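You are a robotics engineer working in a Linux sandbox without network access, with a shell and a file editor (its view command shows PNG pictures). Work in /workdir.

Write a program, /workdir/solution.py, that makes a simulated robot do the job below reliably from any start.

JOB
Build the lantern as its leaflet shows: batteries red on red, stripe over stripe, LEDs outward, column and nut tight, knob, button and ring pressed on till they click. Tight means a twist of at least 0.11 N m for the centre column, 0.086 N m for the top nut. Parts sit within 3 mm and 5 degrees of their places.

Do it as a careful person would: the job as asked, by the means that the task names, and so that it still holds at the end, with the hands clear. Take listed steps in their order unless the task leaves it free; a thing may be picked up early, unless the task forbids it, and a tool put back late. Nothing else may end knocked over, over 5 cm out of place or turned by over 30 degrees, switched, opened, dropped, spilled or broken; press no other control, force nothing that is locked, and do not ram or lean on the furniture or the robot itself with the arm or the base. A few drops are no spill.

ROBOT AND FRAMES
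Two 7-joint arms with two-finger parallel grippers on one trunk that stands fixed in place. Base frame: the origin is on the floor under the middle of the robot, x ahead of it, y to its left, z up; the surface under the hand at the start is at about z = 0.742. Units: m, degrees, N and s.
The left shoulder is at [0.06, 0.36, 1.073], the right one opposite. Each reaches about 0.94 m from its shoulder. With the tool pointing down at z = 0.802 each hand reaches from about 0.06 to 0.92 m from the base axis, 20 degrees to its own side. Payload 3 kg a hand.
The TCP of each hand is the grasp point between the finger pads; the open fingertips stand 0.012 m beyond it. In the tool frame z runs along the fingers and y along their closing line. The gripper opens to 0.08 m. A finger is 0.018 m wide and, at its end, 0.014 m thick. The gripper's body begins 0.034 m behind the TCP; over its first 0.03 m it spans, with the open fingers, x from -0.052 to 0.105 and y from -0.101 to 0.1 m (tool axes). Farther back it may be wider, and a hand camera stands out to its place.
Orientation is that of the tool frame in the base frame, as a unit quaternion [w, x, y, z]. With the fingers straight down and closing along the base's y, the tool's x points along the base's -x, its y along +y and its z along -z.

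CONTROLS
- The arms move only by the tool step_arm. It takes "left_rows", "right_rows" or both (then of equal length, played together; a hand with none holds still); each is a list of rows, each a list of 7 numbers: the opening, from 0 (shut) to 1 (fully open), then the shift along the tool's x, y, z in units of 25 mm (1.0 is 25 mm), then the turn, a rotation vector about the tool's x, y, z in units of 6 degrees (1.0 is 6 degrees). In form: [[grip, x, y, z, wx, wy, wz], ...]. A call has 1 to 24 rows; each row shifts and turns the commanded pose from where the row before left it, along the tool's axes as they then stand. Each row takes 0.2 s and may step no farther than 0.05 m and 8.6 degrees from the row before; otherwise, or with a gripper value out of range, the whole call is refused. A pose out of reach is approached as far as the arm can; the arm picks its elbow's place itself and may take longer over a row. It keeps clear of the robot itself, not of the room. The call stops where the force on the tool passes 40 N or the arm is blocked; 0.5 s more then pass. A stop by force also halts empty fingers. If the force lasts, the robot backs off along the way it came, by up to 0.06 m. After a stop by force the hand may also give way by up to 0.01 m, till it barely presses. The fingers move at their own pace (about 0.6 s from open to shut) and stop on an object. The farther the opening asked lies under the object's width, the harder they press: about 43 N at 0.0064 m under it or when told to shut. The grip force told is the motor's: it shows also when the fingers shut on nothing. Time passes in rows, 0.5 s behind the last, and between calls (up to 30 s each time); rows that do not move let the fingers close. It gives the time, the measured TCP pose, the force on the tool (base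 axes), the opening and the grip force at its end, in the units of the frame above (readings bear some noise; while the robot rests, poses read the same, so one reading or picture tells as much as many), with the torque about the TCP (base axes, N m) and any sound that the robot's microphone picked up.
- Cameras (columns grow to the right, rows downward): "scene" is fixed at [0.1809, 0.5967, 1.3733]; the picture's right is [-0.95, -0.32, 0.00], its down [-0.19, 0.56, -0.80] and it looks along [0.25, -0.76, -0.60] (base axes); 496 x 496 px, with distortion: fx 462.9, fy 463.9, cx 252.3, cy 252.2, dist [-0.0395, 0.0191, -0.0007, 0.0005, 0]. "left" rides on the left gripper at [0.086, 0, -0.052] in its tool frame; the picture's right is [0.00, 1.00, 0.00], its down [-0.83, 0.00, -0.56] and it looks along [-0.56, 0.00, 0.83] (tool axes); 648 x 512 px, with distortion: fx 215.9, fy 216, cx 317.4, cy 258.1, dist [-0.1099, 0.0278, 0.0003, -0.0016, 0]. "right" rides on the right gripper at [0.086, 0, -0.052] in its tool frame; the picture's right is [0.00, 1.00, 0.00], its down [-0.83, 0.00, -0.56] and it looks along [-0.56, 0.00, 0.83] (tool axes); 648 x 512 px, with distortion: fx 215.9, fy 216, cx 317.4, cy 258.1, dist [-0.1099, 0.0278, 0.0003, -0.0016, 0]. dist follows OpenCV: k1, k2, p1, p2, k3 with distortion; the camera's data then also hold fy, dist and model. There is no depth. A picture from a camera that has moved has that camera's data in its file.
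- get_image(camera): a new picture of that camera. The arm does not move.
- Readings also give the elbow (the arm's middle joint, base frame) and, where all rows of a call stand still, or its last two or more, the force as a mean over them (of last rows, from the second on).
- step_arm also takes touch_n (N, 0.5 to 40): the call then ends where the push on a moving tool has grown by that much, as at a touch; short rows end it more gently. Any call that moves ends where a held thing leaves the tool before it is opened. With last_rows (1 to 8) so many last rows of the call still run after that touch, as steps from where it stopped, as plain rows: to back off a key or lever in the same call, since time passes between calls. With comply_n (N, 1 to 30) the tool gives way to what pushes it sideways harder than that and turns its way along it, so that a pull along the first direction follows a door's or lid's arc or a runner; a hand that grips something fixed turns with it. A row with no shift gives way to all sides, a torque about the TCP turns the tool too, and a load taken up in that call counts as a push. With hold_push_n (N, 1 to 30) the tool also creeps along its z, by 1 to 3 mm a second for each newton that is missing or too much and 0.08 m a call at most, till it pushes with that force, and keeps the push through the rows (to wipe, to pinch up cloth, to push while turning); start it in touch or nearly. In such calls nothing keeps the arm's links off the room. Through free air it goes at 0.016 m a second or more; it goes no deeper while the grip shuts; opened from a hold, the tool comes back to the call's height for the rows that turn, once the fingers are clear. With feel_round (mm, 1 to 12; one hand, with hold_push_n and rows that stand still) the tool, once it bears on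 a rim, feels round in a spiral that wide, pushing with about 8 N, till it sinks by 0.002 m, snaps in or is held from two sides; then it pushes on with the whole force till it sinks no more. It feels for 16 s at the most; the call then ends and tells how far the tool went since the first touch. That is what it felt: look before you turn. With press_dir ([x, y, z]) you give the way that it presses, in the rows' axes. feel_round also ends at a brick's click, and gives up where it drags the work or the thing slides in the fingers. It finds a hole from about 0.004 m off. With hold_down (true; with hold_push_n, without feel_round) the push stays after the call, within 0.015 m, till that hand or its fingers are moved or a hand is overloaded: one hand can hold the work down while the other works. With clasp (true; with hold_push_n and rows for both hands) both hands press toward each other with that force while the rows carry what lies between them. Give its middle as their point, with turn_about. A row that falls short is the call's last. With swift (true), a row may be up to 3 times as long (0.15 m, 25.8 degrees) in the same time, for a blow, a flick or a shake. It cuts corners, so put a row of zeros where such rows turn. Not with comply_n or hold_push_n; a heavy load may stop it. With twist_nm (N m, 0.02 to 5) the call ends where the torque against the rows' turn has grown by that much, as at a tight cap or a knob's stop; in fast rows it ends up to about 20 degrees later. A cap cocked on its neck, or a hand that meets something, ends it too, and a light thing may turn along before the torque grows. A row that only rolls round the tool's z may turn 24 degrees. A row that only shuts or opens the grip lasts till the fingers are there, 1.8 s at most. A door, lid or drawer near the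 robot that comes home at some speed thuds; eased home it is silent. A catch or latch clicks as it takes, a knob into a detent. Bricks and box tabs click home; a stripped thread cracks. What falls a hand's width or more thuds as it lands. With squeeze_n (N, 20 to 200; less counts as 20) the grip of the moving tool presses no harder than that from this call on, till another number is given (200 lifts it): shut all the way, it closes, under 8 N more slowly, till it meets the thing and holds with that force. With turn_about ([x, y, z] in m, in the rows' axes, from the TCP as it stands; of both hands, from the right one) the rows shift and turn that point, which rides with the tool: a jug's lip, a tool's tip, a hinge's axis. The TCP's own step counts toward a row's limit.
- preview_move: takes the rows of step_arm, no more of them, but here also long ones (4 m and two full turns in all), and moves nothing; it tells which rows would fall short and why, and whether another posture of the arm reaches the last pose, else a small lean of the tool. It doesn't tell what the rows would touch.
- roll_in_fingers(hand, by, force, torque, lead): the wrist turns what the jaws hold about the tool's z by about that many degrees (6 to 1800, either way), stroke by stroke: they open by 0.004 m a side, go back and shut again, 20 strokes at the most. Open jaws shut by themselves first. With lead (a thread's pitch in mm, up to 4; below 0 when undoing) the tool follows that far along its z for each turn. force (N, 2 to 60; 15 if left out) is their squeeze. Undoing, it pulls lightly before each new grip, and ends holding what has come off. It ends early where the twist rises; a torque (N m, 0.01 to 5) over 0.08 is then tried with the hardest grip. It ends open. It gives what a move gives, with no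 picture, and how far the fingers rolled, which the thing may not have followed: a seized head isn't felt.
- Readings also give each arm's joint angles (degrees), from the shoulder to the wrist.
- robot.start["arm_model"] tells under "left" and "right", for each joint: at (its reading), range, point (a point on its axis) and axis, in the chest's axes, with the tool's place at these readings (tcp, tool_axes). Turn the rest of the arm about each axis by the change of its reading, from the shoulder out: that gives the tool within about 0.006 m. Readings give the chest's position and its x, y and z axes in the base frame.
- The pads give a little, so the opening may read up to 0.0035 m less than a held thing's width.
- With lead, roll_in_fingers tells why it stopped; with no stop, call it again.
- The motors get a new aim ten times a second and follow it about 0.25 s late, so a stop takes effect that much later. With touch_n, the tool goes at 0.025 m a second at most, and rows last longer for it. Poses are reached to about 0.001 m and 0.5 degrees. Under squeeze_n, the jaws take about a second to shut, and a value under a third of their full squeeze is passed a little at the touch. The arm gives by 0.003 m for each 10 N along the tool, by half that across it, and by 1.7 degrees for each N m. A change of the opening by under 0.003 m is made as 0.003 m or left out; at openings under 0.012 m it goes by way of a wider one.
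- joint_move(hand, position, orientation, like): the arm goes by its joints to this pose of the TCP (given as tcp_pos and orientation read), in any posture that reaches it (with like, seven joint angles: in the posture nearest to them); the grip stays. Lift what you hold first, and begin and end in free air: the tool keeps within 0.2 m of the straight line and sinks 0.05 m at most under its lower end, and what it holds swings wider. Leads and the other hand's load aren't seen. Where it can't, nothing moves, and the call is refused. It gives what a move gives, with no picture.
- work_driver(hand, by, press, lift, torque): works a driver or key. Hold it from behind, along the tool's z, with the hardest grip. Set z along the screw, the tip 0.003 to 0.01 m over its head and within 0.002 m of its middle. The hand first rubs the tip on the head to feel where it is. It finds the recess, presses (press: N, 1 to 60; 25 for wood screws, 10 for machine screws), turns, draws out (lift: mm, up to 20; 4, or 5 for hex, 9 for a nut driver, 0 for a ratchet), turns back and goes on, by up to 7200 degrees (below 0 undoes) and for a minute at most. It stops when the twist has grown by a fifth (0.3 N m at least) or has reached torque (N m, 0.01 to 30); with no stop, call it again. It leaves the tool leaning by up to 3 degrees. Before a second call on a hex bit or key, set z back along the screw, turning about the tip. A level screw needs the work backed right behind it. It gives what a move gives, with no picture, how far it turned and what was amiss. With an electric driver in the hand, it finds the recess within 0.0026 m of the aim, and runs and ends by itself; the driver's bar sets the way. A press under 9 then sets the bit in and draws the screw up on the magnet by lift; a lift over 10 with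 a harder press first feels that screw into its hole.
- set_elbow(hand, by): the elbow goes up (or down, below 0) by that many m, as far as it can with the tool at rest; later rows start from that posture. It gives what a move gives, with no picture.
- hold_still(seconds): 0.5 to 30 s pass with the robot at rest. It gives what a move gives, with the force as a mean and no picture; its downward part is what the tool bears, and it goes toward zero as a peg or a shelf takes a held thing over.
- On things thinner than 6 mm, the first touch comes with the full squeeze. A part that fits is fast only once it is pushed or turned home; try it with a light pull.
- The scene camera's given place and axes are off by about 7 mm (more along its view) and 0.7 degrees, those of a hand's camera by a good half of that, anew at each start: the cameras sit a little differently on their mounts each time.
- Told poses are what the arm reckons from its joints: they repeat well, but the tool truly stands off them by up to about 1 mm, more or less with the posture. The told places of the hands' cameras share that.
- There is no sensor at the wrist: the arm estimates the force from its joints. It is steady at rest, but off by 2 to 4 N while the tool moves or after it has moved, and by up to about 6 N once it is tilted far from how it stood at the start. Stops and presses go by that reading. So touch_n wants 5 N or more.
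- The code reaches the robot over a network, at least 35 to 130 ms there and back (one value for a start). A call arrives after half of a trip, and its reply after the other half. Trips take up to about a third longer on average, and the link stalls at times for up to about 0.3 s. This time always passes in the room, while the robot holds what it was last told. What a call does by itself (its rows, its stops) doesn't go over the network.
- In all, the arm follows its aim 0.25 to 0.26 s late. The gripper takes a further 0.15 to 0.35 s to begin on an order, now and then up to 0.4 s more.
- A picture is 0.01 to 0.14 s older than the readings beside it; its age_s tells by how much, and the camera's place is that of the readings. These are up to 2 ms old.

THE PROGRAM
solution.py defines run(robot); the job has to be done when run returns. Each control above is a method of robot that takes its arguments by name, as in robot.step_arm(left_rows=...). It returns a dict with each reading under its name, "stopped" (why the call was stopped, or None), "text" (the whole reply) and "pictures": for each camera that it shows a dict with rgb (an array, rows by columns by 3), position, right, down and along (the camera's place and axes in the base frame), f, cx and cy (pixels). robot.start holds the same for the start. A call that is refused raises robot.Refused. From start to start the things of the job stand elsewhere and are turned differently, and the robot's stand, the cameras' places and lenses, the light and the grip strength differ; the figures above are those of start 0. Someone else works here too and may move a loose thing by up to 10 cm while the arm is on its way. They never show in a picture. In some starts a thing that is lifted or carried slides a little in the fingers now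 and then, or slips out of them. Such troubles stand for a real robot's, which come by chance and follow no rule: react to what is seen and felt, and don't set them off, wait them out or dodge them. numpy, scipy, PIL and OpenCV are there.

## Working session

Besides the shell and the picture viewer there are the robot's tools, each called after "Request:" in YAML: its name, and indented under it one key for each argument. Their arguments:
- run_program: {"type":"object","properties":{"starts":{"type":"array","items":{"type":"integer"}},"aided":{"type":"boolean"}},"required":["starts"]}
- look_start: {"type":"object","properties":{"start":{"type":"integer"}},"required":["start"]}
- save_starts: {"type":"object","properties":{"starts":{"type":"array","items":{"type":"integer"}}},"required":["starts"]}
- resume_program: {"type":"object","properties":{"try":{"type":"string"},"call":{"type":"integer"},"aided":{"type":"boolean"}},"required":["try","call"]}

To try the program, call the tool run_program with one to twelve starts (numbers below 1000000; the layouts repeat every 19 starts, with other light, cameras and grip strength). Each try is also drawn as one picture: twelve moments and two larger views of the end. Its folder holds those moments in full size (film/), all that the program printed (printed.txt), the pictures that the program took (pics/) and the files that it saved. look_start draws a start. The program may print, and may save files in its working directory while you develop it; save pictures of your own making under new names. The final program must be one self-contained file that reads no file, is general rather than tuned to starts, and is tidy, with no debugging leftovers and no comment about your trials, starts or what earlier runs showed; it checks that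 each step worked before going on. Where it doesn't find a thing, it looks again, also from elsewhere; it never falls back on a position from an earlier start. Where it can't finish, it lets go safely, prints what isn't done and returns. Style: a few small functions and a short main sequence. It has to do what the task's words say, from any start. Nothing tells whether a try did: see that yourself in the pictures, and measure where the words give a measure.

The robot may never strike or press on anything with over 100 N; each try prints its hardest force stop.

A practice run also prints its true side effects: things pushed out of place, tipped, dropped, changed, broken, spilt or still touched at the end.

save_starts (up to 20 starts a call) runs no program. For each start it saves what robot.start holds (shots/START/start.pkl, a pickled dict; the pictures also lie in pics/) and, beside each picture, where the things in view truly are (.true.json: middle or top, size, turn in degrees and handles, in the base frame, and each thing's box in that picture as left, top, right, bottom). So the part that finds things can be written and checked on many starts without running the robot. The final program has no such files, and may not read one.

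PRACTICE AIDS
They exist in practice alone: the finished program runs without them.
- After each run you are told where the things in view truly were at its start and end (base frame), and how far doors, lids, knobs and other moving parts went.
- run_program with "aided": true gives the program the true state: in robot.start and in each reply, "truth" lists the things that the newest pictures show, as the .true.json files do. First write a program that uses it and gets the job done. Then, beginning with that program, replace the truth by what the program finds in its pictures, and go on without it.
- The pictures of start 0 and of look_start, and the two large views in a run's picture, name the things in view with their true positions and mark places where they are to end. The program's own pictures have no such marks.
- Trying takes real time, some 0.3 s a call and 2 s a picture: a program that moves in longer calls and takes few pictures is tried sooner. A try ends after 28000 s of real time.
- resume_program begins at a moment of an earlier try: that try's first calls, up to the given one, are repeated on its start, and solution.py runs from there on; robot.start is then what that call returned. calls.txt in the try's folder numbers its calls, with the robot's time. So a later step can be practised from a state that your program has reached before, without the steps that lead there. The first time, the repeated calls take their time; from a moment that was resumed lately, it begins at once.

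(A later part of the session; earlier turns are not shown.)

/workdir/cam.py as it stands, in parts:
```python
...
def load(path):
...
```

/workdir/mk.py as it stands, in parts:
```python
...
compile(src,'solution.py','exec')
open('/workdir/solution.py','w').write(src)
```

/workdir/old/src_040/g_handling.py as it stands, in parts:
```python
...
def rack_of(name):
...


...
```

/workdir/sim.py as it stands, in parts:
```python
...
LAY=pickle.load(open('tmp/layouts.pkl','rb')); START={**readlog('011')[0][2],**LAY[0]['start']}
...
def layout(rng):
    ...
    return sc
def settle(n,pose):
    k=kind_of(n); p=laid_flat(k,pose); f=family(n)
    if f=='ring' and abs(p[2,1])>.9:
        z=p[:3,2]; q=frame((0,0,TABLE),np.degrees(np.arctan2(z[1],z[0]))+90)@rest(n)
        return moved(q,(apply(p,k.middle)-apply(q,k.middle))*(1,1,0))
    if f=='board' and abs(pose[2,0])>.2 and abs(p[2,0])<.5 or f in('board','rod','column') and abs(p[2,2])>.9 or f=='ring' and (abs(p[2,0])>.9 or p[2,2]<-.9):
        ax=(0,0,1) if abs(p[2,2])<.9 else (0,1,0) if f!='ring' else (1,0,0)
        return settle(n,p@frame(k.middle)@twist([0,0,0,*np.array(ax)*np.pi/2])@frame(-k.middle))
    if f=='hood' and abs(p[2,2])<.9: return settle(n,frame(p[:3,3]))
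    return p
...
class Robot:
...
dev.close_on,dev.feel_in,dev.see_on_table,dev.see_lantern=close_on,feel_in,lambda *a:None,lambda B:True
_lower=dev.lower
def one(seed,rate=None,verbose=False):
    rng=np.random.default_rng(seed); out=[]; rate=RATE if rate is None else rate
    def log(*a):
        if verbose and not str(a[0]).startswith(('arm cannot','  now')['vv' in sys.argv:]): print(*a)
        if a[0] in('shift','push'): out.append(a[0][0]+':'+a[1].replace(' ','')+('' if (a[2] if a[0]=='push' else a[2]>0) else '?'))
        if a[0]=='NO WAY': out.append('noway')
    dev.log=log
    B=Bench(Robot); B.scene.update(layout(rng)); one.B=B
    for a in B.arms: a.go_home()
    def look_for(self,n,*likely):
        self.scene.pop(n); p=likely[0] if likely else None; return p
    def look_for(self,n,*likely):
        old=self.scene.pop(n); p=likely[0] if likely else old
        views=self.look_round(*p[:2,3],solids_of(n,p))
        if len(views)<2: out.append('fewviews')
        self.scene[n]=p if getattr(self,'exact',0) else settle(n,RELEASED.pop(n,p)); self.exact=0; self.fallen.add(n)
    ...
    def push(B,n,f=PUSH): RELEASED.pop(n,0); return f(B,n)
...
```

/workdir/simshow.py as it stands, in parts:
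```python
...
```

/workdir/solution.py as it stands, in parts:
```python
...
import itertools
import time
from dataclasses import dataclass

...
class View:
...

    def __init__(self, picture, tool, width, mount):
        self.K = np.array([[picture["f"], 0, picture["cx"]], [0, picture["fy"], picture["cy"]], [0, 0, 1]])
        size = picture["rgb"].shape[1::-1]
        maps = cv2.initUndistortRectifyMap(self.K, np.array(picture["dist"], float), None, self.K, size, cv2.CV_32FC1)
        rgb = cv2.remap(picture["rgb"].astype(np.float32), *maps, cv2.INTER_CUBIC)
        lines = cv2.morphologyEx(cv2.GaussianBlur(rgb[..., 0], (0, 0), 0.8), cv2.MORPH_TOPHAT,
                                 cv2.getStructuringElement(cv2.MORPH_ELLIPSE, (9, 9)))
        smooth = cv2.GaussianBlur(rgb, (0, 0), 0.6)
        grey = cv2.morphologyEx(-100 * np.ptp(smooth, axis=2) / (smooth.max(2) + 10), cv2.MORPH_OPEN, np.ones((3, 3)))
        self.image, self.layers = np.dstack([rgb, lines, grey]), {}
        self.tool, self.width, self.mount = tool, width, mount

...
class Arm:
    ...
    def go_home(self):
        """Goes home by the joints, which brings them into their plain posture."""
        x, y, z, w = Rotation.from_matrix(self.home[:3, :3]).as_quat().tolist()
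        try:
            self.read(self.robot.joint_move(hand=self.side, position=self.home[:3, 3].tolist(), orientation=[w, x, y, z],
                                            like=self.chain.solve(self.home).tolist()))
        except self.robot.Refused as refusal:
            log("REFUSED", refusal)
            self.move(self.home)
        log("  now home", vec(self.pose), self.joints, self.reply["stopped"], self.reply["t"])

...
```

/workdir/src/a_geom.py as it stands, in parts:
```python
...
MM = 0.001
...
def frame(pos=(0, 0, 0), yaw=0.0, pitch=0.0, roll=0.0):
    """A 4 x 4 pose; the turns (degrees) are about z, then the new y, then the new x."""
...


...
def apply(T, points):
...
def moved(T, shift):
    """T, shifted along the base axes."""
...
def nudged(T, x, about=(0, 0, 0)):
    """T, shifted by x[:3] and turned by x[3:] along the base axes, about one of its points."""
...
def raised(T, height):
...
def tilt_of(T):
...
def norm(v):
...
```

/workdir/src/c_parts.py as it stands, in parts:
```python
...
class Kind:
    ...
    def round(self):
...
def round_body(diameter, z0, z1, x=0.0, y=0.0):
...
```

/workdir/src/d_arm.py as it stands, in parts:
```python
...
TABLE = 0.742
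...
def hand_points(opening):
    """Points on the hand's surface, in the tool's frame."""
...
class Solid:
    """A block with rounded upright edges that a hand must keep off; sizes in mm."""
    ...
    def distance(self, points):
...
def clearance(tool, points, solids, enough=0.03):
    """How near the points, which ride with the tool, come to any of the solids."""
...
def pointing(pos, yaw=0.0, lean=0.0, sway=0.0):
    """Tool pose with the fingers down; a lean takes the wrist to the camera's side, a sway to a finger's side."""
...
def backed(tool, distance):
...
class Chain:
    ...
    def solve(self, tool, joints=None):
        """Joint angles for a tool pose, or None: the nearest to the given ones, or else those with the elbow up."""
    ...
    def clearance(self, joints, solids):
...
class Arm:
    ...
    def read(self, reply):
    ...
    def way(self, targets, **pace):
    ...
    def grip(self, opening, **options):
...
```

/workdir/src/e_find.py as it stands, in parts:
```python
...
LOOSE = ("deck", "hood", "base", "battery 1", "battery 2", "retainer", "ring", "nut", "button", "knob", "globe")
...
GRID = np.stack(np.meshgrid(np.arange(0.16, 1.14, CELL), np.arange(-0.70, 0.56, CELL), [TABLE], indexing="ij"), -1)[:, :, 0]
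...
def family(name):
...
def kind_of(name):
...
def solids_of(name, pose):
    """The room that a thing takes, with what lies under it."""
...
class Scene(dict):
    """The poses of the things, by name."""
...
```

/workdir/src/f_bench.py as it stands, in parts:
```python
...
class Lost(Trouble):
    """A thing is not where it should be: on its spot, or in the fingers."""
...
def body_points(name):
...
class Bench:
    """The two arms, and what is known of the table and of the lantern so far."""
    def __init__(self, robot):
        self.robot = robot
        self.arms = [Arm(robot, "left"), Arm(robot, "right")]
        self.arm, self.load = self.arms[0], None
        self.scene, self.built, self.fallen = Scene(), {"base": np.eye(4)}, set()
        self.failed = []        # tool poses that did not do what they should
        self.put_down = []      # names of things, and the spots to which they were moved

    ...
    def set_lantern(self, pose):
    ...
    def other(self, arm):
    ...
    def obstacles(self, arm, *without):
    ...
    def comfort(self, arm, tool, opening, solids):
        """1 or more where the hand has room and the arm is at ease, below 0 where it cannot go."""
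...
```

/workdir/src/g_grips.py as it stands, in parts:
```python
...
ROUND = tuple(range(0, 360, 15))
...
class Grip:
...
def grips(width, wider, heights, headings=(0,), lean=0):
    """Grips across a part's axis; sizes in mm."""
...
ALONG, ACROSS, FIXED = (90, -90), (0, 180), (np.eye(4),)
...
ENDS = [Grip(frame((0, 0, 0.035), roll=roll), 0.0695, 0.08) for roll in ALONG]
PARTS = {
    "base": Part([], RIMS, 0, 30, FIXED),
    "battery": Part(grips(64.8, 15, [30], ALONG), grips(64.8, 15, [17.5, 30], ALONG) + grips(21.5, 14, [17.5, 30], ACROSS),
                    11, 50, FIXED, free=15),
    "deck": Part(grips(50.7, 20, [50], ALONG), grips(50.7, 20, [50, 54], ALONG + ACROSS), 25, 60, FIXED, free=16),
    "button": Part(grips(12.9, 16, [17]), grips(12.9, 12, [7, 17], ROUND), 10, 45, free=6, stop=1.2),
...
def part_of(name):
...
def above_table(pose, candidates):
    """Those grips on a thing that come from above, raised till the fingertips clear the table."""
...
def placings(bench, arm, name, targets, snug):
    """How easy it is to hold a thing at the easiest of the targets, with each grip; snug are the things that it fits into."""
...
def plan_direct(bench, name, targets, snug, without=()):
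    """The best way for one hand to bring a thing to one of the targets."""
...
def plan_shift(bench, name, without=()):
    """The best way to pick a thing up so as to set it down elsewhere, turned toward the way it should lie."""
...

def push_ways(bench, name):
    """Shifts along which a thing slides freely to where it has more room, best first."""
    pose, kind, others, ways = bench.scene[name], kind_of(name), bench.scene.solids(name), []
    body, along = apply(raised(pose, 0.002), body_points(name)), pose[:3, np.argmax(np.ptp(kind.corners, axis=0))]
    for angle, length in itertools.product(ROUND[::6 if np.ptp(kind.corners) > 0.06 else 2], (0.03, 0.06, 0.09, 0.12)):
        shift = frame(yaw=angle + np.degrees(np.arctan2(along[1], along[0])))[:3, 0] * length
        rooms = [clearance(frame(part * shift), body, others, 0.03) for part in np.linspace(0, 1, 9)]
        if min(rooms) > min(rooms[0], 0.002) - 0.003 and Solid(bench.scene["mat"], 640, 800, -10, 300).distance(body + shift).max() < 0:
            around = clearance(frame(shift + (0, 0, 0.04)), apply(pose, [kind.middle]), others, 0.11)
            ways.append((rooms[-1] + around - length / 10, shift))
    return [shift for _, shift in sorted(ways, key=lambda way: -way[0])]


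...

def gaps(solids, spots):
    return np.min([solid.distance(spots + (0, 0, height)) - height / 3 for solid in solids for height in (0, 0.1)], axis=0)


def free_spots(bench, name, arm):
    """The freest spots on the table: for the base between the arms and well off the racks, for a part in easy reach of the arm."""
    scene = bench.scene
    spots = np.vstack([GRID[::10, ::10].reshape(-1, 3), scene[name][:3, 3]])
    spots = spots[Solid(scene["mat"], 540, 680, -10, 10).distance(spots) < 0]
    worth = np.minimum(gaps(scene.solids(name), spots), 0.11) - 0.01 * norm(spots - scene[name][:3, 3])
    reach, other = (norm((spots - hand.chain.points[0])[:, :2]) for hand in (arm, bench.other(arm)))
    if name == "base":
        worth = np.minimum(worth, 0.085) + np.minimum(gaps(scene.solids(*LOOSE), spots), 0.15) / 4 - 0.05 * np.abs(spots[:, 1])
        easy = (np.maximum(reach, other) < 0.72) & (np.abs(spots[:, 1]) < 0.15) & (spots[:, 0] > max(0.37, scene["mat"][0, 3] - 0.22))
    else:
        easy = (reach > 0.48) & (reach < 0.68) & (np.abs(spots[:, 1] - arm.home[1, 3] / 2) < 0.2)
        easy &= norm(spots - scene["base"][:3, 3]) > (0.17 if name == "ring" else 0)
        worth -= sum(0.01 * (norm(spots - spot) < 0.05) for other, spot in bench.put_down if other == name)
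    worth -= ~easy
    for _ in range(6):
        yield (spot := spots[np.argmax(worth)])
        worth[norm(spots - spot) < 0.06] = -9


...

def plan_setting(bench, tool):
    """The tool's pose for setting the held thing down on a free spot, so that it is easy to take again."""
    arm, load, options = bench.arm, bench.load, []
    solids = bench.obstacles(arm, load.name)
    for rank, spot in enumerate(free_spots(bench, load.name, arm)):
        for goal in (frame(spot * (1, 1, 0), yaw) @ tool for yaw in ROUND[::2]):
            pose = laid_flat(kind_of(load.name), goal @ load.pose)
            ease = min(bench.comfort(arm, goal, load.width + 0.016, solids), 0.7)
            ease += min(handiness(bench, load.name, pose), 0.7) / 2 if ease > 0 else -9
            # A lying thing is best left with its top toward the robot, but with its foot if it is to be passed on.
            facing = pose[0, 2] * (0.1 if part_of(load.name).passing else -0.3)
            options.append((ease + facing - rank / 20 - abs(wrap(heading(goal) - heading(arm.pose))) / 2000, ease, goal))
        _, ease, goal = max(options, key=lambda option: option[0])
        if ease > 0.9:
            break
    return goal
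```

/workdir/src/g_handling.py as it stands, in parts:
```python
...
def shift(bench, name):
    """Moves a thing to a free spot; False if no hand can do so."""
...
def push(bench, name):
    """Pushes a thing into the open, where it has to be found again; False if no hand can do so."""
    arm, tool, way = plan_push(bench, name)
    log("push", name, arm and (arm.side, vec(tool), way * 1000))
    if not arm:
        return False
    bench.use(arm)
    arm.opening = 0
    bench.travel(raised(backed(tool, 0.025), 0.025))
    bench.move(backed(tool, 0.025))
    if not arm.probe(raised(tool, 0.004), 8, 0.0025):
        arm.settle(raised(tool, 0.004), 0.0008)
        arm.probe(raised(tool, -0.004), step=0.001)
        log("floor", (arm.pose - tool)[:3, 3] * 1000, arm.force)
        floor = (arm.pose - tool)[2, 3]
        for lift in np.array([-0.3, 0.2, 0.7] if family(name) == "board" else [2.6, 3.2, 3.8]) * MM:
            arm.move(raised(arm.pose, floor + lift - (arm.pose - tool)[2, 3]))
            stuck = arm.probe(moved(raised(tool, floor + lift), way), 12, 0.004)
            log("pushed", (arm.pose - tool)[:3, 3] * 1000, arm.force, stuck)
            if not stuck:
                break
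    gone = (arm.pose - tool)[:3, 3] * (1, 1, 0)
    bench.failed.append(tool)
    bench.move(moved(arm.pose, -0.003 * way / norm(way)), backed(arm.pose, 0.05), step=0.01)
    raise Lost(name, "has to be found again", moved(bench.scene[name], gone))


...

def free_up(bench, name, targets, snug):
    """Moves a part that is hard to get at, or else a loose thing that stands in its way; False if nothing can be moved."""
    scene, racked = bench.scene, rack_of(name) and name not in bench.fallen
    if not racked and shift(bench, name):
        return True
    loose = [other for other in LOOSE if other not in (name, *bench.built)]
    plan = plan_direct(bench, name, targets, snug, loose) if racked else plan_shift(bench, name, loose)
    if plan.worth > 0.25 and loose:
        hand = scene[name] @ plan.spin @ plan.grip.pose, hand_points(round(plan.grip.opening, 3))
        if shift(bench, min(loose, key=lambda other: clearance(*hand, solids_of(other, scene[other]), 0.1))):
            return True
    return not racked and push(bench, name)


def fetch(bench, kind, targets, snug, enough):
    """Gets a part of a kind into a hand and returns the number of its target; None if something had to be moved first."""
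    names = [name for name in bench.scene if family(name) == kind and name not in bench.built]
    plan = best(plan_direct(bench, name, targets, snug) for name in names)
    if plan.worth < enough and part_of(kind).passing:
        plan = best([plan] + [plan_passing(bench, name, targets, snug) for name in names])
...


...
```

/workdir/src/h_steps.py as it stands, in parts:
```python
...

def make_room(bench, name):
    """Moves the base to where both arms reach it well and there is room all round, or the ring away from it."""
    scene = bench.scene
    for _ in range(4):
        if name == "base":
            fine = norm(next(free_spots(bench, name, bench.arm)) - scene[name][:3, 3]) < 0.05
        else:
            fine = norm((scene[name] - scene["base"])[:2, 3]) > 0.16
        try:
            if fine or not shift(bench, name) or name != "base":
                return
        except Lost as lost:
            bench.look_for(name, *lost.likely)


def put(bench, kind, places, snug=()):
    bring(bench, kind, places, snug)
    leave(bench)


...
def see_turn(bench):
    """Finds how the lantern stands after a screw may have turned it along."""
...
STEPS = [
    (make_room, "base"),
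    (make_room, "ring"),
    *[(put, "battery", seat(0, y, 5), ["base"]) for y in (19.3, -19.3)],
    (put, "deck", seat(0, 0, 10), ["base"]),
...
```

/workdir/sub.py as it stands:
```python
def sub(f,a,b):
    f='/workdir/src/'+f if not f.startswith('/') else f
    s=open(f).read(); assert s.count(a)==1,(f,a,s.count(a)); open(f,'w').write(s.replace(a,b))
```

```bash
cd /workdir && python3 - <<'EOF'
from sub import sub
s=open('src/g_grips.py').read()
a=s.index('def free_spots('); b=s.index('def plan_setting(')
s=s[:a]+'''def grown(scene):
    """The room that the lantern will take when it is built."""
    return [Solid(scene["base"], 104, 104, 0, 160, 30), Solid(scene["base"], *round_body(30, 0, 185))]


def free_spots(bench, name, arm):
    """The freest spots on the table: for the base between the arms and well off the racks, for a part in easy reach of the arm."""
    scene, others = bench.scene, bench.scene.solids(name)
    spots = np.vstack([GRID[::5, ::5].reshape(-1, 3), scene[name][:3, 3]])
    spots = spots[Solid(scene["mat"], 540, 680, -10, 10).distance(spots) < 0]
    reach, far = (norm((spots - hand.chain.points[0])[:, :2]) for hand in (arm, bench.other(arm)))
    if name == "base":
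        worth = np.minimum(gaps(others, spots), 0.08) / 3 + np.minimum(gaps(scene.solids(*LOOSE), spots), 0.16) / 2
        worth += 4 * np.minimum(gaps(others, spots, [0]) - 0.073, 0) - 0.05 * np.abs(spots[:, 1])
        easy = (np.maximum(reach, far) < 0.72) & (np.abs(spots[:, 1]) < 0.15) & (spots[:, 0] > max(0.37, scene["mat"][0, 3] - 0.22))
    else:
        worth = np.minimum(gaps(others + grown(scene), spots), 0.11)
        worth -= sum(0.01 * (norm(spots - spot) < 0.05) for other, spot in bench.put_down if other == name)
        easy = (reach > 0.48) & (reach < 0.68) & (np.abs(spots[:, 1] - arm.home[1, 3] / 2) < 0.2)
    worth -= ~easy + 0.01 * norm(spots - scene[name][:3, 3])
    for _ in range(6):
        yield (spot := spots[np.argmax(worth)])
        worth[norm(spots - spot) < 0.06] = -9


def handiness(bench, arm, name, pose, without=()):
    """How easily a hand could take a thing from that pose to build it in, even beside the grown lantern."""
    part, solids = part_of(name), bench.obstacles(arm, name, *without) + grown(bench.scene)
    ways = [(spin, grip) for spin in part.spins[:len(ROUND):2] for grip in part.placing if tilt_of(pose) < 30]
    ways += [(spin, grip) for spin in part.spins[::len(ROUND)] for grip in above_table(pose @ spin, part.passing)]
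    return max((bench.comfort(arm, pose @ spin @ grip.pose, grip.opening, solids) for spin, grip in ways), default=1)


'''+s[b:]
open('src/g_grips.py','w').write(s)
sub('g_grips.py','handiness(bench, load.name, pose)','handiness(bench, arm, load.name, pose)')
sub('g_grips.py','''def gaps(solids, spots):
    return np.min([solid.distance(spots + (0, 0, height)) - height / 3 for solid in solids for height in (0, 0.1)], axis=0)''',
'''def gaps(solids, spots, heights=(0, 0.1)):
    """How far spots on the table are from the solids; tall ones count as nearer."""
    return np.min([solid.distance(spots + (0, 0, height)) - height / 3 for solid in solids for height in heights], axis=0)''')
sub('g_grips.py','''            around = clearance(frame(shift + (0, 0, 0.04)), apply(pose, [kind.middle]), others, 0.11)
            ways.append((rooms[-1] + around - length / 10, shift))''',
'''            end = apply(pose, [kind.middle]) + shift
            far = max(0.68, min(norm((end[0] - arm.chain.points[0])[:2]) for arm in bench.arms))
            ways.append((rooms[-1] + min(gaps(others, end, (0.03, 0.1))[0], 0.1) - far - length / 10, shift))''')
s=open('src/h_steps.py').read()
a=s.index('def make_room('); b=s.index('def put(')
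s=s[:a]+'''def make_room(bench, name):
    """Moves the base to where both arms reach it well and there is room all round, or a later part away from it."""
    scene = bench.scene
    for _ in range(4):
        if name == "base":
            fine = norm(next(free_spots(bench, name, bench.arm)) - scene[name][:3, 3]) < 0.05
        else:
            earlier = [other for other in scene if family(other) in PARTS]
            fine = max(handiness(bench, arm, name, scene[name], earlier) for arm in bench.arms) > 0.5
        try:
            if fine or not shift(bench, name):
                return
        except Lost as lost:
            bench.look_for(name, *lost.likely)


'''+s[b:]
open('src/h_steps.py','w').write(s)
sub('h_steps.py','''    (make_room, "base"),
    (make_room, "ring"),
''','''    *[(make_room, name) for name in ("base", "globe", "hood", "retainer", "nut", "ring")],
''')
s=open('src/g_handling.py').read()
a=s.index('def free_up('); b=s.index('def fetch(')
s=s[:a]+'''def clear_for(bench, tool, opening, loose):
    """Moves the loose thing that is nearest to the hand at that pose; False if it cannot be moved."""
    points = hand_points(round(opening, 3))
    return shift(bench, min(loose, key=lambda name: clearance(tool, points, solids_of(name, bench.scene[name]), 0.1)))


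def free_up(bench, name, targets, snug):
    """Moves a part that is hard to get at, or a loose thing that stands in its way; False if nothing can be moved."""
    scene, racked = bench.scene, rack_of(name) and name not in bench.fallen
    loose = [other for other in LOOSE if other not in (name, *bench.built)]
    (put, *_), (could, k, grip) = (max((option for arm in bench.arms for option in placings(bench, arm, name, targets, without)),
                                       key=lambda option: option[0]) for without in (snug, [*snug, *loose]))
    if put < 0.25 < could and clear_for(bench, targets[k] @ grip.pose, grip.opening, loose):
        return True
    if not racked and shift(bench, name):
        return True
    plan = plan_direct(bench, name, targets, snug, loose) if racked else plan_shift(bench, name, loose)
    if plan.worth > 0.25 and loose and clear_for(bench, scene[name] @ plan.spin @ plan.grip.pose, plan.grip.opening, loose):
        return True
    return not racked and push(bench, name)


'''+s[b:]
open('src/g_handling.py','w').write(s)
sub('/workdir/sim.py',"B=Bench(Robot); B.scene.update(layout(rng))","B=Bench(Robot); B.scene.update(layout(rng) if seed<1000 else real(seed,rng))")
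sub('/workdir/sim.py',"def settle(n,pose):","""def real(seed,rng):
    sc=Scene(LAY[seed%19]['scene'])
    for n in LOOSE: sc[n]=nudged(sc[n],[*rng.normal(0,.0007,2),0,0,0,rng.normal(0,.015)])
    if rng.random()<.4:
        n=LOOSE[rng.integers(len(LOOSE))]
        for _ in range(99):
            p=nudged(sc[n],[*frame(yaw=rng.uniform(0,360))[:3,0]*rng.uniform(.03,.1),0,0,rng.normal(0,.3)])
            if clearance(p,body_points(n)+(0,0,.002),sc.solids(n))>.008 and Solid(sc['mat'],640,800,-10,300).distance(p[None,:3,3])<0: sc[n]=p; break
    return sc
def settle(n,pose):""")
EOF
export OMP_NUM_THREADS=1 OPENBLAS_NUM_THREADS=1; rm -f tmp/sf_*; time timeout 570 python3 sim.py 1007 1045 0 | sort -n | cut -c1-150
```

```text
1007 ok 16s 3 s:base s:retainer s:battery2
1008 ok 10s 0 
1009 ok 10s 0 
1010 ok 14s 4 s:base s:hood noway s:ring
1011 ok 18s 4 s:base s:nut*2 s:ring
1012 ok 17s 3 s:base s:nut s:battery2
1013 ok 19s 5 s:base s:hood s:retainer s:ring s:deck
1014 ok 16s 4 s:base s:retainer s:ring s:battery1
1015 ok 17s 3 s:base s:hood s:retainer
1016 ok 23s 3 s:base s:retainer s:knob
1017 ok 12s 2 s:base s:battery2
1018 ok 17s 4 s:base s:ring s:battery2 s:knob
1019 ok 16s 2 s:retainer s:battery2
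1020 ok 17s 2 s:retainer s:button
1021 ok 11s 1 s:base
1022 ok 12s 2 s:battery1 s:battery2
1023 ok 16s 4 s:base s:retainer s:battery1 s:knob
1024 ok 10s 1 s:base
1025 ok 11s 1 s:base
1026 ok 16s 3 s:base s:retainer s:battery2
1027 ok 10s 0 
1028 ok 10s 0 
1029 ok 14s 4 s:base s:hood noway s:ring
1030 ok 17s 4 s:base s:nut*2 s:ring
1031 ok 16s 3 s:base s:nut s:battery2
1032 ok 19s 5 s:base s:hood s:retainer s:ring s:deck
1033 ok 16s 4 s:base s:retainer s:ring s:battery1
1034 ok 15s 2 s:base s:retainer
1035 ok 23s 3 s:base s:retainer s:knob
1036 ok 11s 2 s:base s:battery2
1037 ok 17s 4 s:base s:ring s:battery2 s:knob
1038 ok 15s 2 s:retainer s:battery2
1039 ok 16s 2 s:retainer s:button
1040 ok 10s 1 s:base
1041 ok 11s 3 s:base s:battery1 s:battery2
1042 ok 15s 4 s:base s:retainer s:battery1 s:knob
1043 ok 10s 1 s:base
1044 ok 10s 1 s:base
real	5m0.011s
user	9m15.290s
sys	0m0.234s
```

```bash
cd /workdir && python3 - <<'EOF'
from sub import sub
sub('h_steps.py','("base", "globe", "hood", "retainer", "nut", "ring")','("base", "hood", "nut", "ring")')
sub('h_steps.py','for arm in bench.arms) > 0.5','for arm in bench.arms) > 0.3')
EOF
export OMP_NUM_THREADS=1 OPENBLAS_NUM_THREADS=1; (python3 sim.py 1100 1260 0.1 > tmp/sim2.txt 2>&1; echo finished >> tmp/sim2.txt) & sleep 1; cd /workdir; while ! grep -q finished tmp/sim2.txt; do sleep 10; done; wc -l tmp/sim2.txt; grep FAIL tmp/sim2.txt | cut -c1-230
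```

```text
Still running in the background as job /tmp/bash_jobs.1000/7d14e5ee1977 (pid 11349).
```

```bash
cd /workdir && cat > src/0_head.py <<'EOF'
"""Builds the lantern as its leaflet shows.

The hand cameras find the parts by their outlines. Each part is then gripped, lined up over the lantern by a fresh
picture and lowered till it touches; the height of that touch, a click or the twist tells whether it is home.
A part that has slipped or was moved is searched for, set right and fetched again.
"""
EOF
cat > final.py <<'EOF'
"""final.py [out]: the program without its log lines"""
import ast,glob,re,sys,collections
parts=[open(f).read() for f in sorted(glob.glob('/workdir/src/[0a-y]_*.py'))]
src=parts[0]+'\n\n'.join(p.rstrip('\n')+'\n' for p in parts[1:])
src=''.join(l for l in src.splitlines(True) if not re.match(r'\s*(if .*: )?log\(',l) and l!='import time\n')
src=src.replace(' as refusal','')
tree=ast.parse(src)
loads=collections.Counter(n.id for n in ast.walk(tree) if isinstance(n,ast.Name) and isinstance(n.ctx,ast.Load))
attrs={n.attr for n in ast.walk(tree) if isinstance(n,ast.Attribute) and isinstance(n.ctx,ast.Load)}
import builtins
defined=set(dir(builtins))
for n in ast.walk(tree):
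    if isinstance(n,(ast.FunctionDef,ast.ClassDef)):
        defined.add(n.name)
        if not loads[n.name] and n.name not in attrs and n.name not in('run','__init__'): print('unused def',n.name)
    if isinstance(n,ast.Name) and isinstance(n.ctx,ast.Store): defined.add(n.id)
    if isinstance(n,ast.arg): defined.add(n.arg)
    if isinstance(n,ast.ExceptHandler) and n.name: defined.add(n.name)
    if isinstance(n,ast.alias):
        defined.add(n.name)
        if not loads[n.name if not n.asname else n.asname]: print('unused import',n.name)
        if n.asname: defined.add(n.asname)
    if isinstance(n,ast.FunctionDef):
        names=[m for m in ast.walk(n) if isinstance(m,ast.Name)]
        un={m.id for m in names if isinstance(m.ctx,ast.Store)}|{a.arg for a in n.args.args}
        un-={m.id for m in names if isinstance(m.ctx,ast.Load)}|{'_','self'}
        if un: print('unused in',n.name,un)
for n in tree.body:
    if isinstance(n,ast.Assign):
        for m in ast.walk(n):
            if isinstance(m,ast.Name) and isinstance(m.ctx,ast.Store) and not loads[m.id] and m.id!='_': print('unused global',m.id)
print('undefined',set(loads)-defined,'lines',src.count('\n'),'longest',max(map(len,src.splitlines())))
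open(sys.argv[1] if sys.argv[1:] else '/workdir/solution.py','w').write(src)
EOF
python3 final.py tmp/final.py
```

```text
unused in touch_table {'load'}
unused in tighten {'turned', 'axis'}
unused in see_turn {'share'}
undefined set() lines 1809 longest 142
```

```bash
cd /workdir && sleep 570; wc -l tmp/sim2.txt; grep FAIL tmp/sim2.txt | cut -c1-230
```

```text
140 tmp/sim2.txt
1101 FAIL board: no hand can get at the board 38s 9 s:base DROP:board1(89) DROP:board2(90) s:board1? p:board1 s:board1? p:board1 s:board1? p:board1?
1108 FAIL board: no hand can get at the board 36s 12 s:base s:hood s:ring s:deck DROP:board4(90) DROP:board1(90) s:board4? p:board4 s:board1? p:board1 s:board1? p:board1?
1110 FAIL board: no hand can get at the board 12s 5 s:base s:hood DROP:board2(90) s:board2? p:board2?
1113 FAIL ring: no hand can get at the ring 31s 11 s:base s:ring DROP:battery1(0) s:battery2 s:knob DROP:retainer(0) DROP:rod2(90) s:rod2 DROP:ring(99) s:ring? p:ring?
1112 FAIL globe: the globe could not be brought 253s 36 e(90) s:globe? p:globe s:globe? p:globe s:globe? p:globe s:globe? p:globe s:globe? p:globe s:globe? p:globe s:globe? p:globe s:globe? p:globe s:globe? p:globe s:globe? p:glob
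1126 FAIL battery: the battery could not be brought 289s 35 attery1 s:battery1? p:battery1 s:battery1? p:battery1 s:battery1? p:battery1 s:battery1? p:battery1 s:battery1? p:battery1 s:battery1? p:battery1 s:battery1? p:battery1 s
1153 FAIL nut: no hand can get at the nut 45s 8 DROP:deck(0) s:button DROP:board3(90) s:board3 s:retainer DROP:nut(180) s:nut? p:nut?
1156 FAIL nut: no hand can get at the nut 58s 7 s:base s:battery1 s:knob DROP:hood(0) DROP:nut(179) s:nut? p:nut?
1161 FAIL rod: there is no clear way for the arm 14s 6 s:base s:nut s:battery1 DROP:rod2(90) DROP:rod3(90) noway
1163 FAIL nut: no hand can get at the nut 58s 9 s:base s:nut s:ring s:battery1 DROP:button(0) DROP:rod2(89) DROP:nut(0) s:nut? p:nut?
1178 FAIL battery: no hand can get at the battery 10s 5 s:base DROP:battery2(90) s:battery2 s:battery2? p:battery2?
1194 FAIL battery: no hand can get at the battery 15s 5 s:base s:battery1 DROP:battery1(89) s:battery1? p:battery1?
1200 FAIL nut: no hand can get at the nut 66s 10 s:base s:hood noway s:ring DROP:battery1(0) DROP:globe(0) DROP:hood(0) DROP:nut(0) s:nut? p:nut?
1221 FAIL button: there is no clear way for the arm 14s 10 s:base s:nut DROP:button(180) s:button*6 noway
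1237 FAIL column: no hand can get at the column 57s 11 DROP:knob(89) s:knob DROP:column(89) s:column? p:column s:column? p:column s:column? p:column s:column? p:column?
```

```bash
cd /workdir && grep FAIL tmp/sim2.txt | tail -n +16 | cut -c1-200; grep -o "DROP" tmp/sim2.txt | wc -l; python3 simshow.py $(ls tmp/sf_* | sed 's/[^0-9]//g' | sort -n | head -15 | paste -sd,) && echo drawn
```

```text
1242 FAIL board: no hand can get at the board 94s 17 s:base s:ring s:battery1 DROP:board3(90) DROP:board2(90) s:board2? p:board2 s:board2? p:board2 s:board2? p:board2 s:board2? p:board2 s:board2? p:bo
1246 FAIL board: no hand can get at the board 16s 7 s:base s:ring s:battery2 s:knob DROP:board4(90) s:board4? p:board4?
1258 FAIL nut: no hand can get at the nut 68s 9 s:base s:nut s:ring DROP:button(180) s:button*2 DROP:nut(0) s:nut? p:nut?
1259 FAIL rod: no hand can get at the rod 60s 23 s:base s:nut DROP:battery1(0) s:battery2 DROP:board1(90) s:board1 DROP:rod4(89) s:rod4? p:rod4 s:rod4? p:rod4 s:rod4? p:rod4 s:rod4? p:rod4 s:rod4? p:r
350
drawn
```

View /workdir/tmp/a.png

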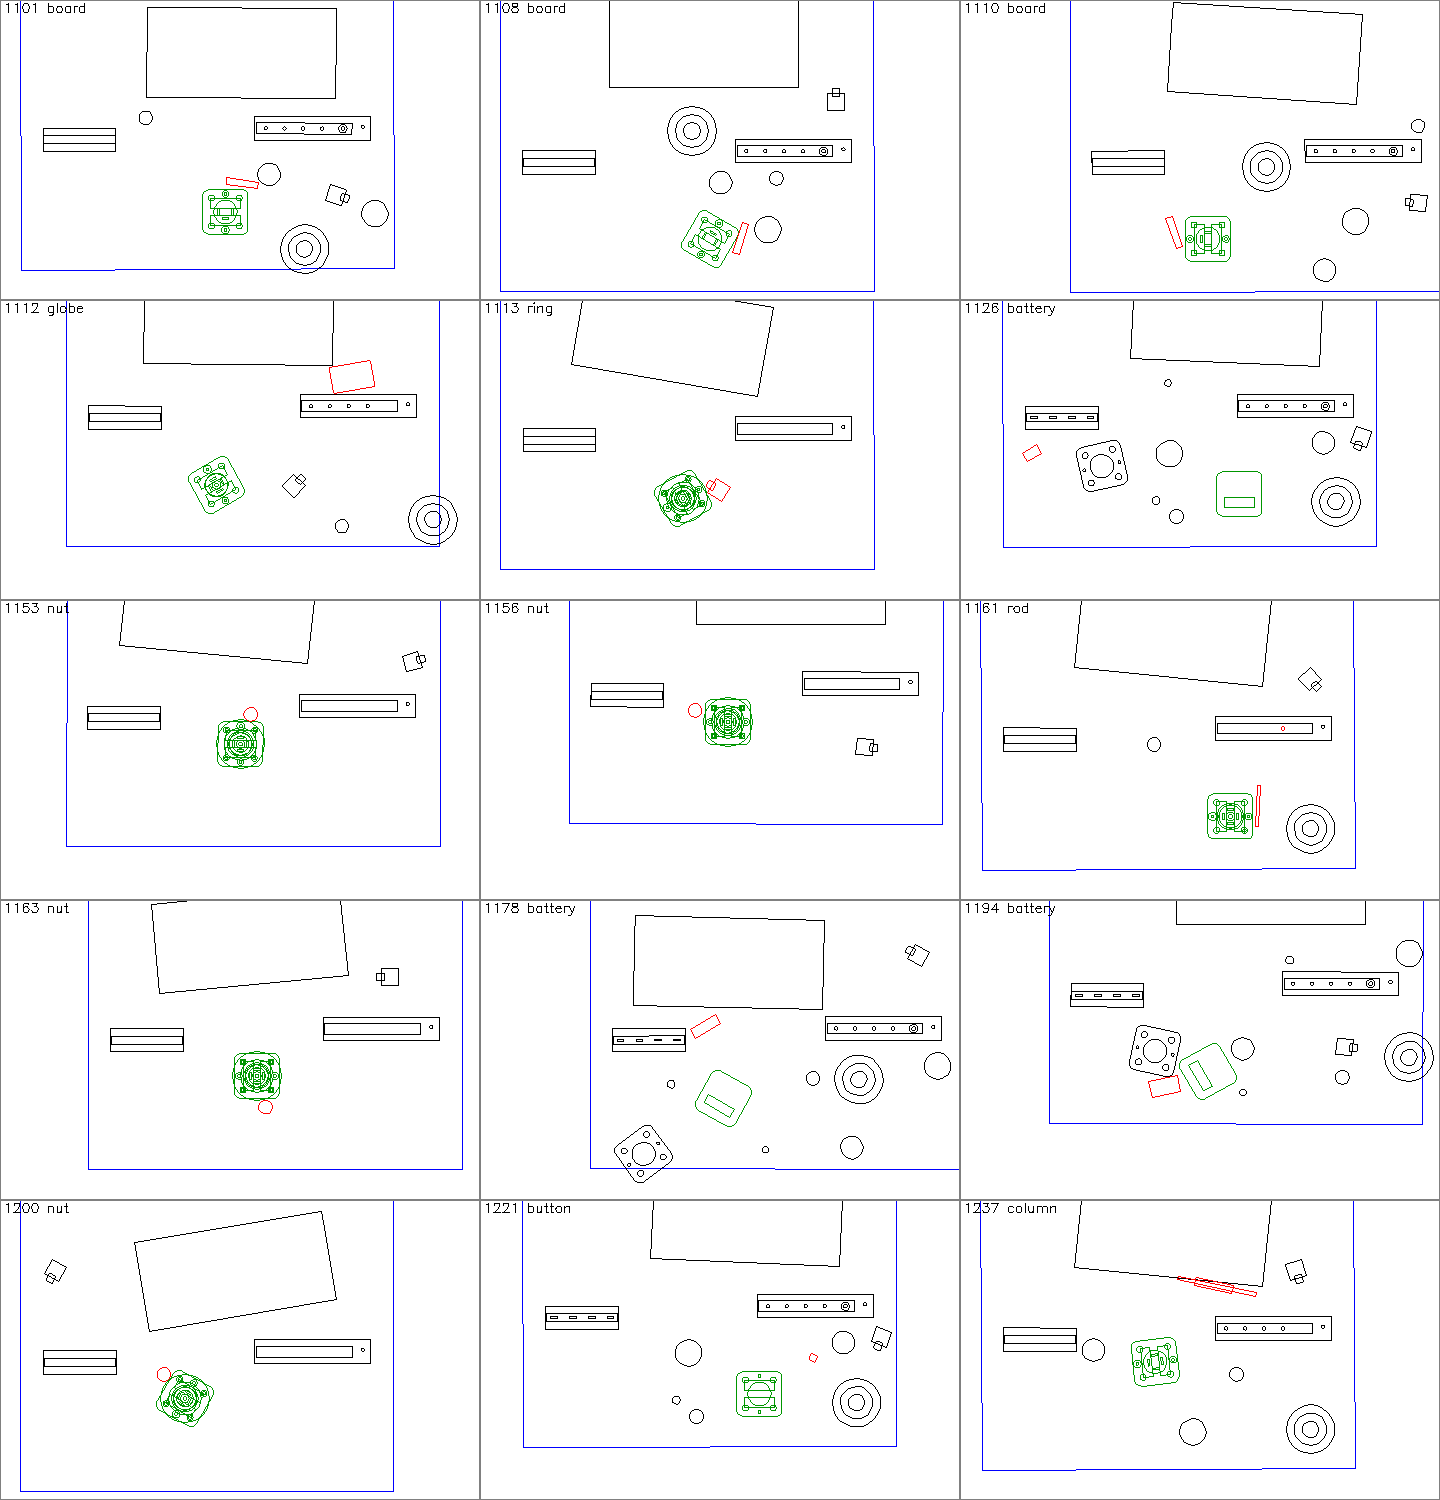

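```bash
cd /workdir && python3 - <<'EOF'
from sub import sub
s=open('src/g_grips.py').read()
a=s.index('def push_ways('); b=s.index('def gaps(')
s=s[:a]+'''def push_ways(bench, name, others):
    """Shifts along which a thing slides freely to where it has more room, best first."""
    pose, kind, ways = bench.scene[name], kind_of(name), []
    body, along = apply(raised(pose, 0.002), body_points(name)), pose[:3, np.argmax(np.ptp(kind.corners, axis=0)) * (name != "base")]
    for angle, length in itertools.product(ROUND[::6 if np.ptp(kind.corners) > 0.06 else 2], (0.03, 0.06, 0.09, 0.12)):
        shift = frame(yaw=angle + np.degrees(np.arctan2(along[1], along[0])))[:3, 0] * length
        rooms = [clearance(frame(part * shift), body, others, 0.03) for part in np.linspace(0, 1, 9)]
        end = apply(pose, [kind.middle]) + shift
        if min(rooms) > min(rooms[0], 0.002) - 0.003 and Solid(bench.scene["mat"], 640, 800, -10, 300).distance(body + shift).max() < 0:
            reach = sorted(norm((end[0] - arm.chain.points[0])[:2]) for arm in bench.arms)[name == "base"]
            if name != "base" or (reach < 0.74 and end[0, 0] > 0.36 and length > 0.05):
                ways.append((rooms[-1] + min(gaps(others, end, (0.03, 0.1))[0], 0.13) - max(reach, 0.68) - length / 10, shift))
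    return [shift for _, shift in sorted(ways, key=lambda way: -way[0])]


def pushers(name, pose, own, way):
    """Tool poses with the shut fingertips just behind a thing that is to be pushed along a way, and how good each is."""
    points, body = hand_points(0.0), apply(pose, kind_of(name).corners)
    across, floor = np.cross(way, (0, 0, 1)), max(TABLE, body[:, 2].min())
    for turn, lean, sway in itertools.product(ROUND[::2], (0, 15, -15, 30, -30, 45, -45), (0, 18, -18)):
        tool = pointing((0, 0, 0), turn + np.degrees(np.arctan2(way[1], way[0])), lean, sway)
        tips = apply(tool, points[points[:, 2] > 0])
        low = tips[tips[:, 2] < tips[:, 2].min() + max(MM, (body[:, 2].max() - floor) / 2)]
        spare, reach = np.ptp(low @ across) / 2, (np.ptp(body @ way) + np.ptp(low @ way)) / 2
        for aside in (0, spare, -spare)[:1 if name == "base" else 3]:
            spot = apply(pose, kind_of(name).middle) - low.mean(0) - reach * way + aside * across
            start = moved(tool, (*spot[:2], floor - tips[:, 2].min()))
            while clearance(start, points[points[:, 2] > -0.02], own) < 0.003:
                start = moved(start, -0.003 * way)
            if clearance(start, points[points[:, 2] < -0.03], own) > (0.012 if name == "base" else 0.003):
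                yield start, 60 * min(spare - abs(aside), 0.007) - abs(lean) / 200 - abs(np.sin(np.radians(2 * turn))) / 4


def plan_push(bench, name):
    """The best way to push a thing, or the lantern by its base, into the open: the arm, the tool's first pose and its shift."""
    group = list(bench.built) if name == "base" else [name]
    others, points = bench.scene.solids(*group), hand_points(0.0)
    own = [solid for member in group for solid in solids_of(member, bench.scene[member])]

    @functools.cache
    def starts(*way):
        return [(tool, good) for tool, good in pushers(name, bench.scene[name], own, np.array(way))
                if clearance(tool, points, others, 0.003) > MM]

    for shift in push_ways(bench, name, others):
        stages = np.linspace(0, 1, 5)[:, None] * shift
        options = [(good + 100 * room, tool) for tool, good in starts(*(shift / norm(shift)).round(6))
                   if (room := min(clearance(moved(tool, stage), points, others, 0.005) for stage in stages)) > MM]
        for (_, tool), arm in itertools.product(sorted(options, key=lambda option: -option[0])[:60], bench.arms):
            near = bench.obstacles(arm, *group)
            if all(bench.comfort(arm, moved(tool, stage), 0, near) > 0.15 for stage in stages[::2]):
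                if arm.chain.clearance(arm.chain.solve(tool), own) > 0.01 and clearance(backed(tool, 0.03), points, own) > 0.003:
                    return arm, tool, shift
    return None, None, None


'''+s[b:]
open('src/g_grips.py','w').write(s)
sub('g_grips.py','''grips(64.8, 15, [17.5, 30], ALONG) + grips(21.5, 14, [17.5, 30], ACROSS),
                    11, 50, FIXED, free=15),''','''grips(64.8, 15, [17.5, 30], ALONG) + grips(21.5, 14, [17.5, 30], ACROSS) + HALVES,
                    11, 50, FIXED, free=15),''')
sub('g_grips.py','''PARTS = {''','''HALVES = [Grip(pointing((x, 0, 0.0175), yaw), 0.0215, 0.0355) for x in (0.018, -0.018) for yaw in ACROSS]
PARTS = {''')
sub('g_handling.py','''    """Pushes a thing into the open, where it has to be found again; False if no hand can do so."""''',
'''    """Pushes the lantern aside, or a part into the open, where it has to be found again; False if no hand can do so."""''')
sub('g_handling.py','''    raise Lost(name, "has to be found again", moved(bench.scene[name], gone))''',
'''    if name == "base":
        bench.set_lantern(moved(bench.scene[name], gone - 0.004 * way / norm(way)))
        see_turn(bench)
        return True
    bench.pushes += 1
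    raise Lost(name, "has to be found again", moved(bench.scene[name], gone))''')
sub('g_handling.py','''    return not racked and push(bench, name)
''','''    near = norm((scene[name] - scene["base"])[:2, 3]) < 0.14
    pushed = [name] * (not racked) + ["base"] * int(near)
    return any(push(bench, thing) for thing in pushed[::-1 if bench.pushes % 3 == 2 else 1])
''')
sub('f_bench.py','''        self.put_down = [] ''','''        self.pushes = 0
        self.put_down = [] ''')
sub('/workdir/sim.py','_lower=dev.lower','dev.see_turn=lambda B:None\n_lower=dev.lower')
EOF
export OMP_NUM_THREADS=1 OPENBLAS_NUM_THREADS=1; python3 sim.py 1161 0 0.1 v vv | cut -c1-200 | awk '/NO WAY/{c++} {a[NR]=$0} c==1&&!n{n=NR} END{for(i=n-3;i<=n;i++)print a[i]; for(i=NR-3;i<=NR;i++)print a[i]}'; python3 sim.py 1221 0 0.1 v | cut -c1-200 | grep -v "^floor\|^lost" | tail -22
```

```text
arm cannot follow [ 343.22 -128.97 1014.86 -120.69  133.54    0.  ] [ 39.21 -28.34   0.   155.86  -0.    52.47 -45.01] [ 56.69 -29.55 -17.63 155.73 -10.93  53.12 -36.32]
arm cannot follow [ 343.22 -128.97 1023.43 -120.69  133.54    0.  ] [ 39.21 -29.14   0.   155.11  -0.    54.03 -45.01] [ 56.86 -30.45 -17.63 154.91 -10.83  54.84 -36.4 ]
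arm cannot follow [ 343.22 -128.97 1017.   -120.69  133.54    0.  ] [ 39.21 -28.54   0.   155.68  -0.    52.86 -45.01] [ 56.76 -29.83 -17.7  155.47 -10.82  53.66 -36.48]
NO WAY [ 343.22 -128.97  912.   -120.69  133.54    0.  ] [ 57.1  -14.97 -19.79 161.79  -9.36  32.67 -38.37] [ 343.22 -128.97  912.    177.48   30.04   -0.  ]
arm cannot follow [ 397.93 -221.38 1123.2  -155.51   90.64    0.  ] [ 22.3  -34.76   0.   144.14  -0.    70.62 -97.23] [ 28.53 -35.03  -5.28 144.17  -3.21  70.77 -94.28]
arm cannot follow [ 397.93 -221.38 1111.2  -155.51   90.64    0.  ] [ 22.3  -34.43   0.   145.67  -0.    68.76 -97.23] [ 28.58 -34.7   -5.43 145.7   -3.31  68.92 -94.24]
arm cannot follow [ 392.46 -212.14 1080.48 -161.44   79.62    0.  ] [  23.97  -33.46    0.    149.54   -0.     63.92 -103.53] [  30.82  -33.79   -6.23  149.58   -3.85   64.11 -100.19]
1161 FAIL rod: there is no clear way for the arm 18s 6 s:base s:nut s:battery1 DROP:rod2(90) DROP:rod3(90) noway
plan deck 1.17 False
plan button 1.35 False
dropped button [ 720.34   44.07  755.    124.87 -129.64   -0.  ]
plan button -0.85 False
shift button 2.86 (array([  0.  ,   0.  ,  -1.68,  26.11, -15.07, 117.76]), np.float64(121.019613830513))
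table button [ 566.13 -256.71  756.85 -128.75  -74.33  -53.33] [0. 0. 0.]
plan button -0.85 False
shift button 2.94 (array([ -0.  ,   7.85,   7.  ,  35.18, -35.18,  84.92]), np.float64(94.50000000000004))
table button [ 570.3  -249.48  756.95 -128.75  -74.33  -53.33] [0. 0. 0.]
plan button -0.85 False
shift button 3.54 (array([  0.  ,   7.68,   7.  ,  50.54, -50.54,  79.33]), np.float64(74.49999999999997))
table button [ 740.   -362.1   758.25 -100.84 -100.84  -41.77] [0. 0. 0.]
plan button -0.85 False
shift button 3.54 (array([  0.  ,   7.68,   7.  ,  50.54, -50.54,  79.33]), np.float64(74.49999999999997))
table button [ 741.05 -368.32  758.25  -69.18 -119.82  -28.65] [0. 0. 0.]
plan button -0.85 False
shift button 2.76 (array([  0.  ,   7.85,   7.  ,  35.18, -35.18,  84.92]), np.float64(94.50000000000004))
table button [ 550.3  -259.48  756.95 -128.75  -74.33  -53.33] [0. 0. 0.]
plan button -0.85 False
shift button 3.71 (array([  0.  ,   6.92,   7.  ,  58.11, -58.11,  75.73]), np.float64(64.5))
NO WAY [ 550.25 -259.57  806.12 -148.44  -85.7   -19.54] [ 34.38  22.74 -19.09 136.89  60.67  20.01  80.  ] [ 662.99  -60.    777.59   -0.   -135.     -0.  ]
1221 FAIL button: there is no clear way for the arm 18s 10 s:base s:nut DROP:button(180) s:button*6 noway
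```

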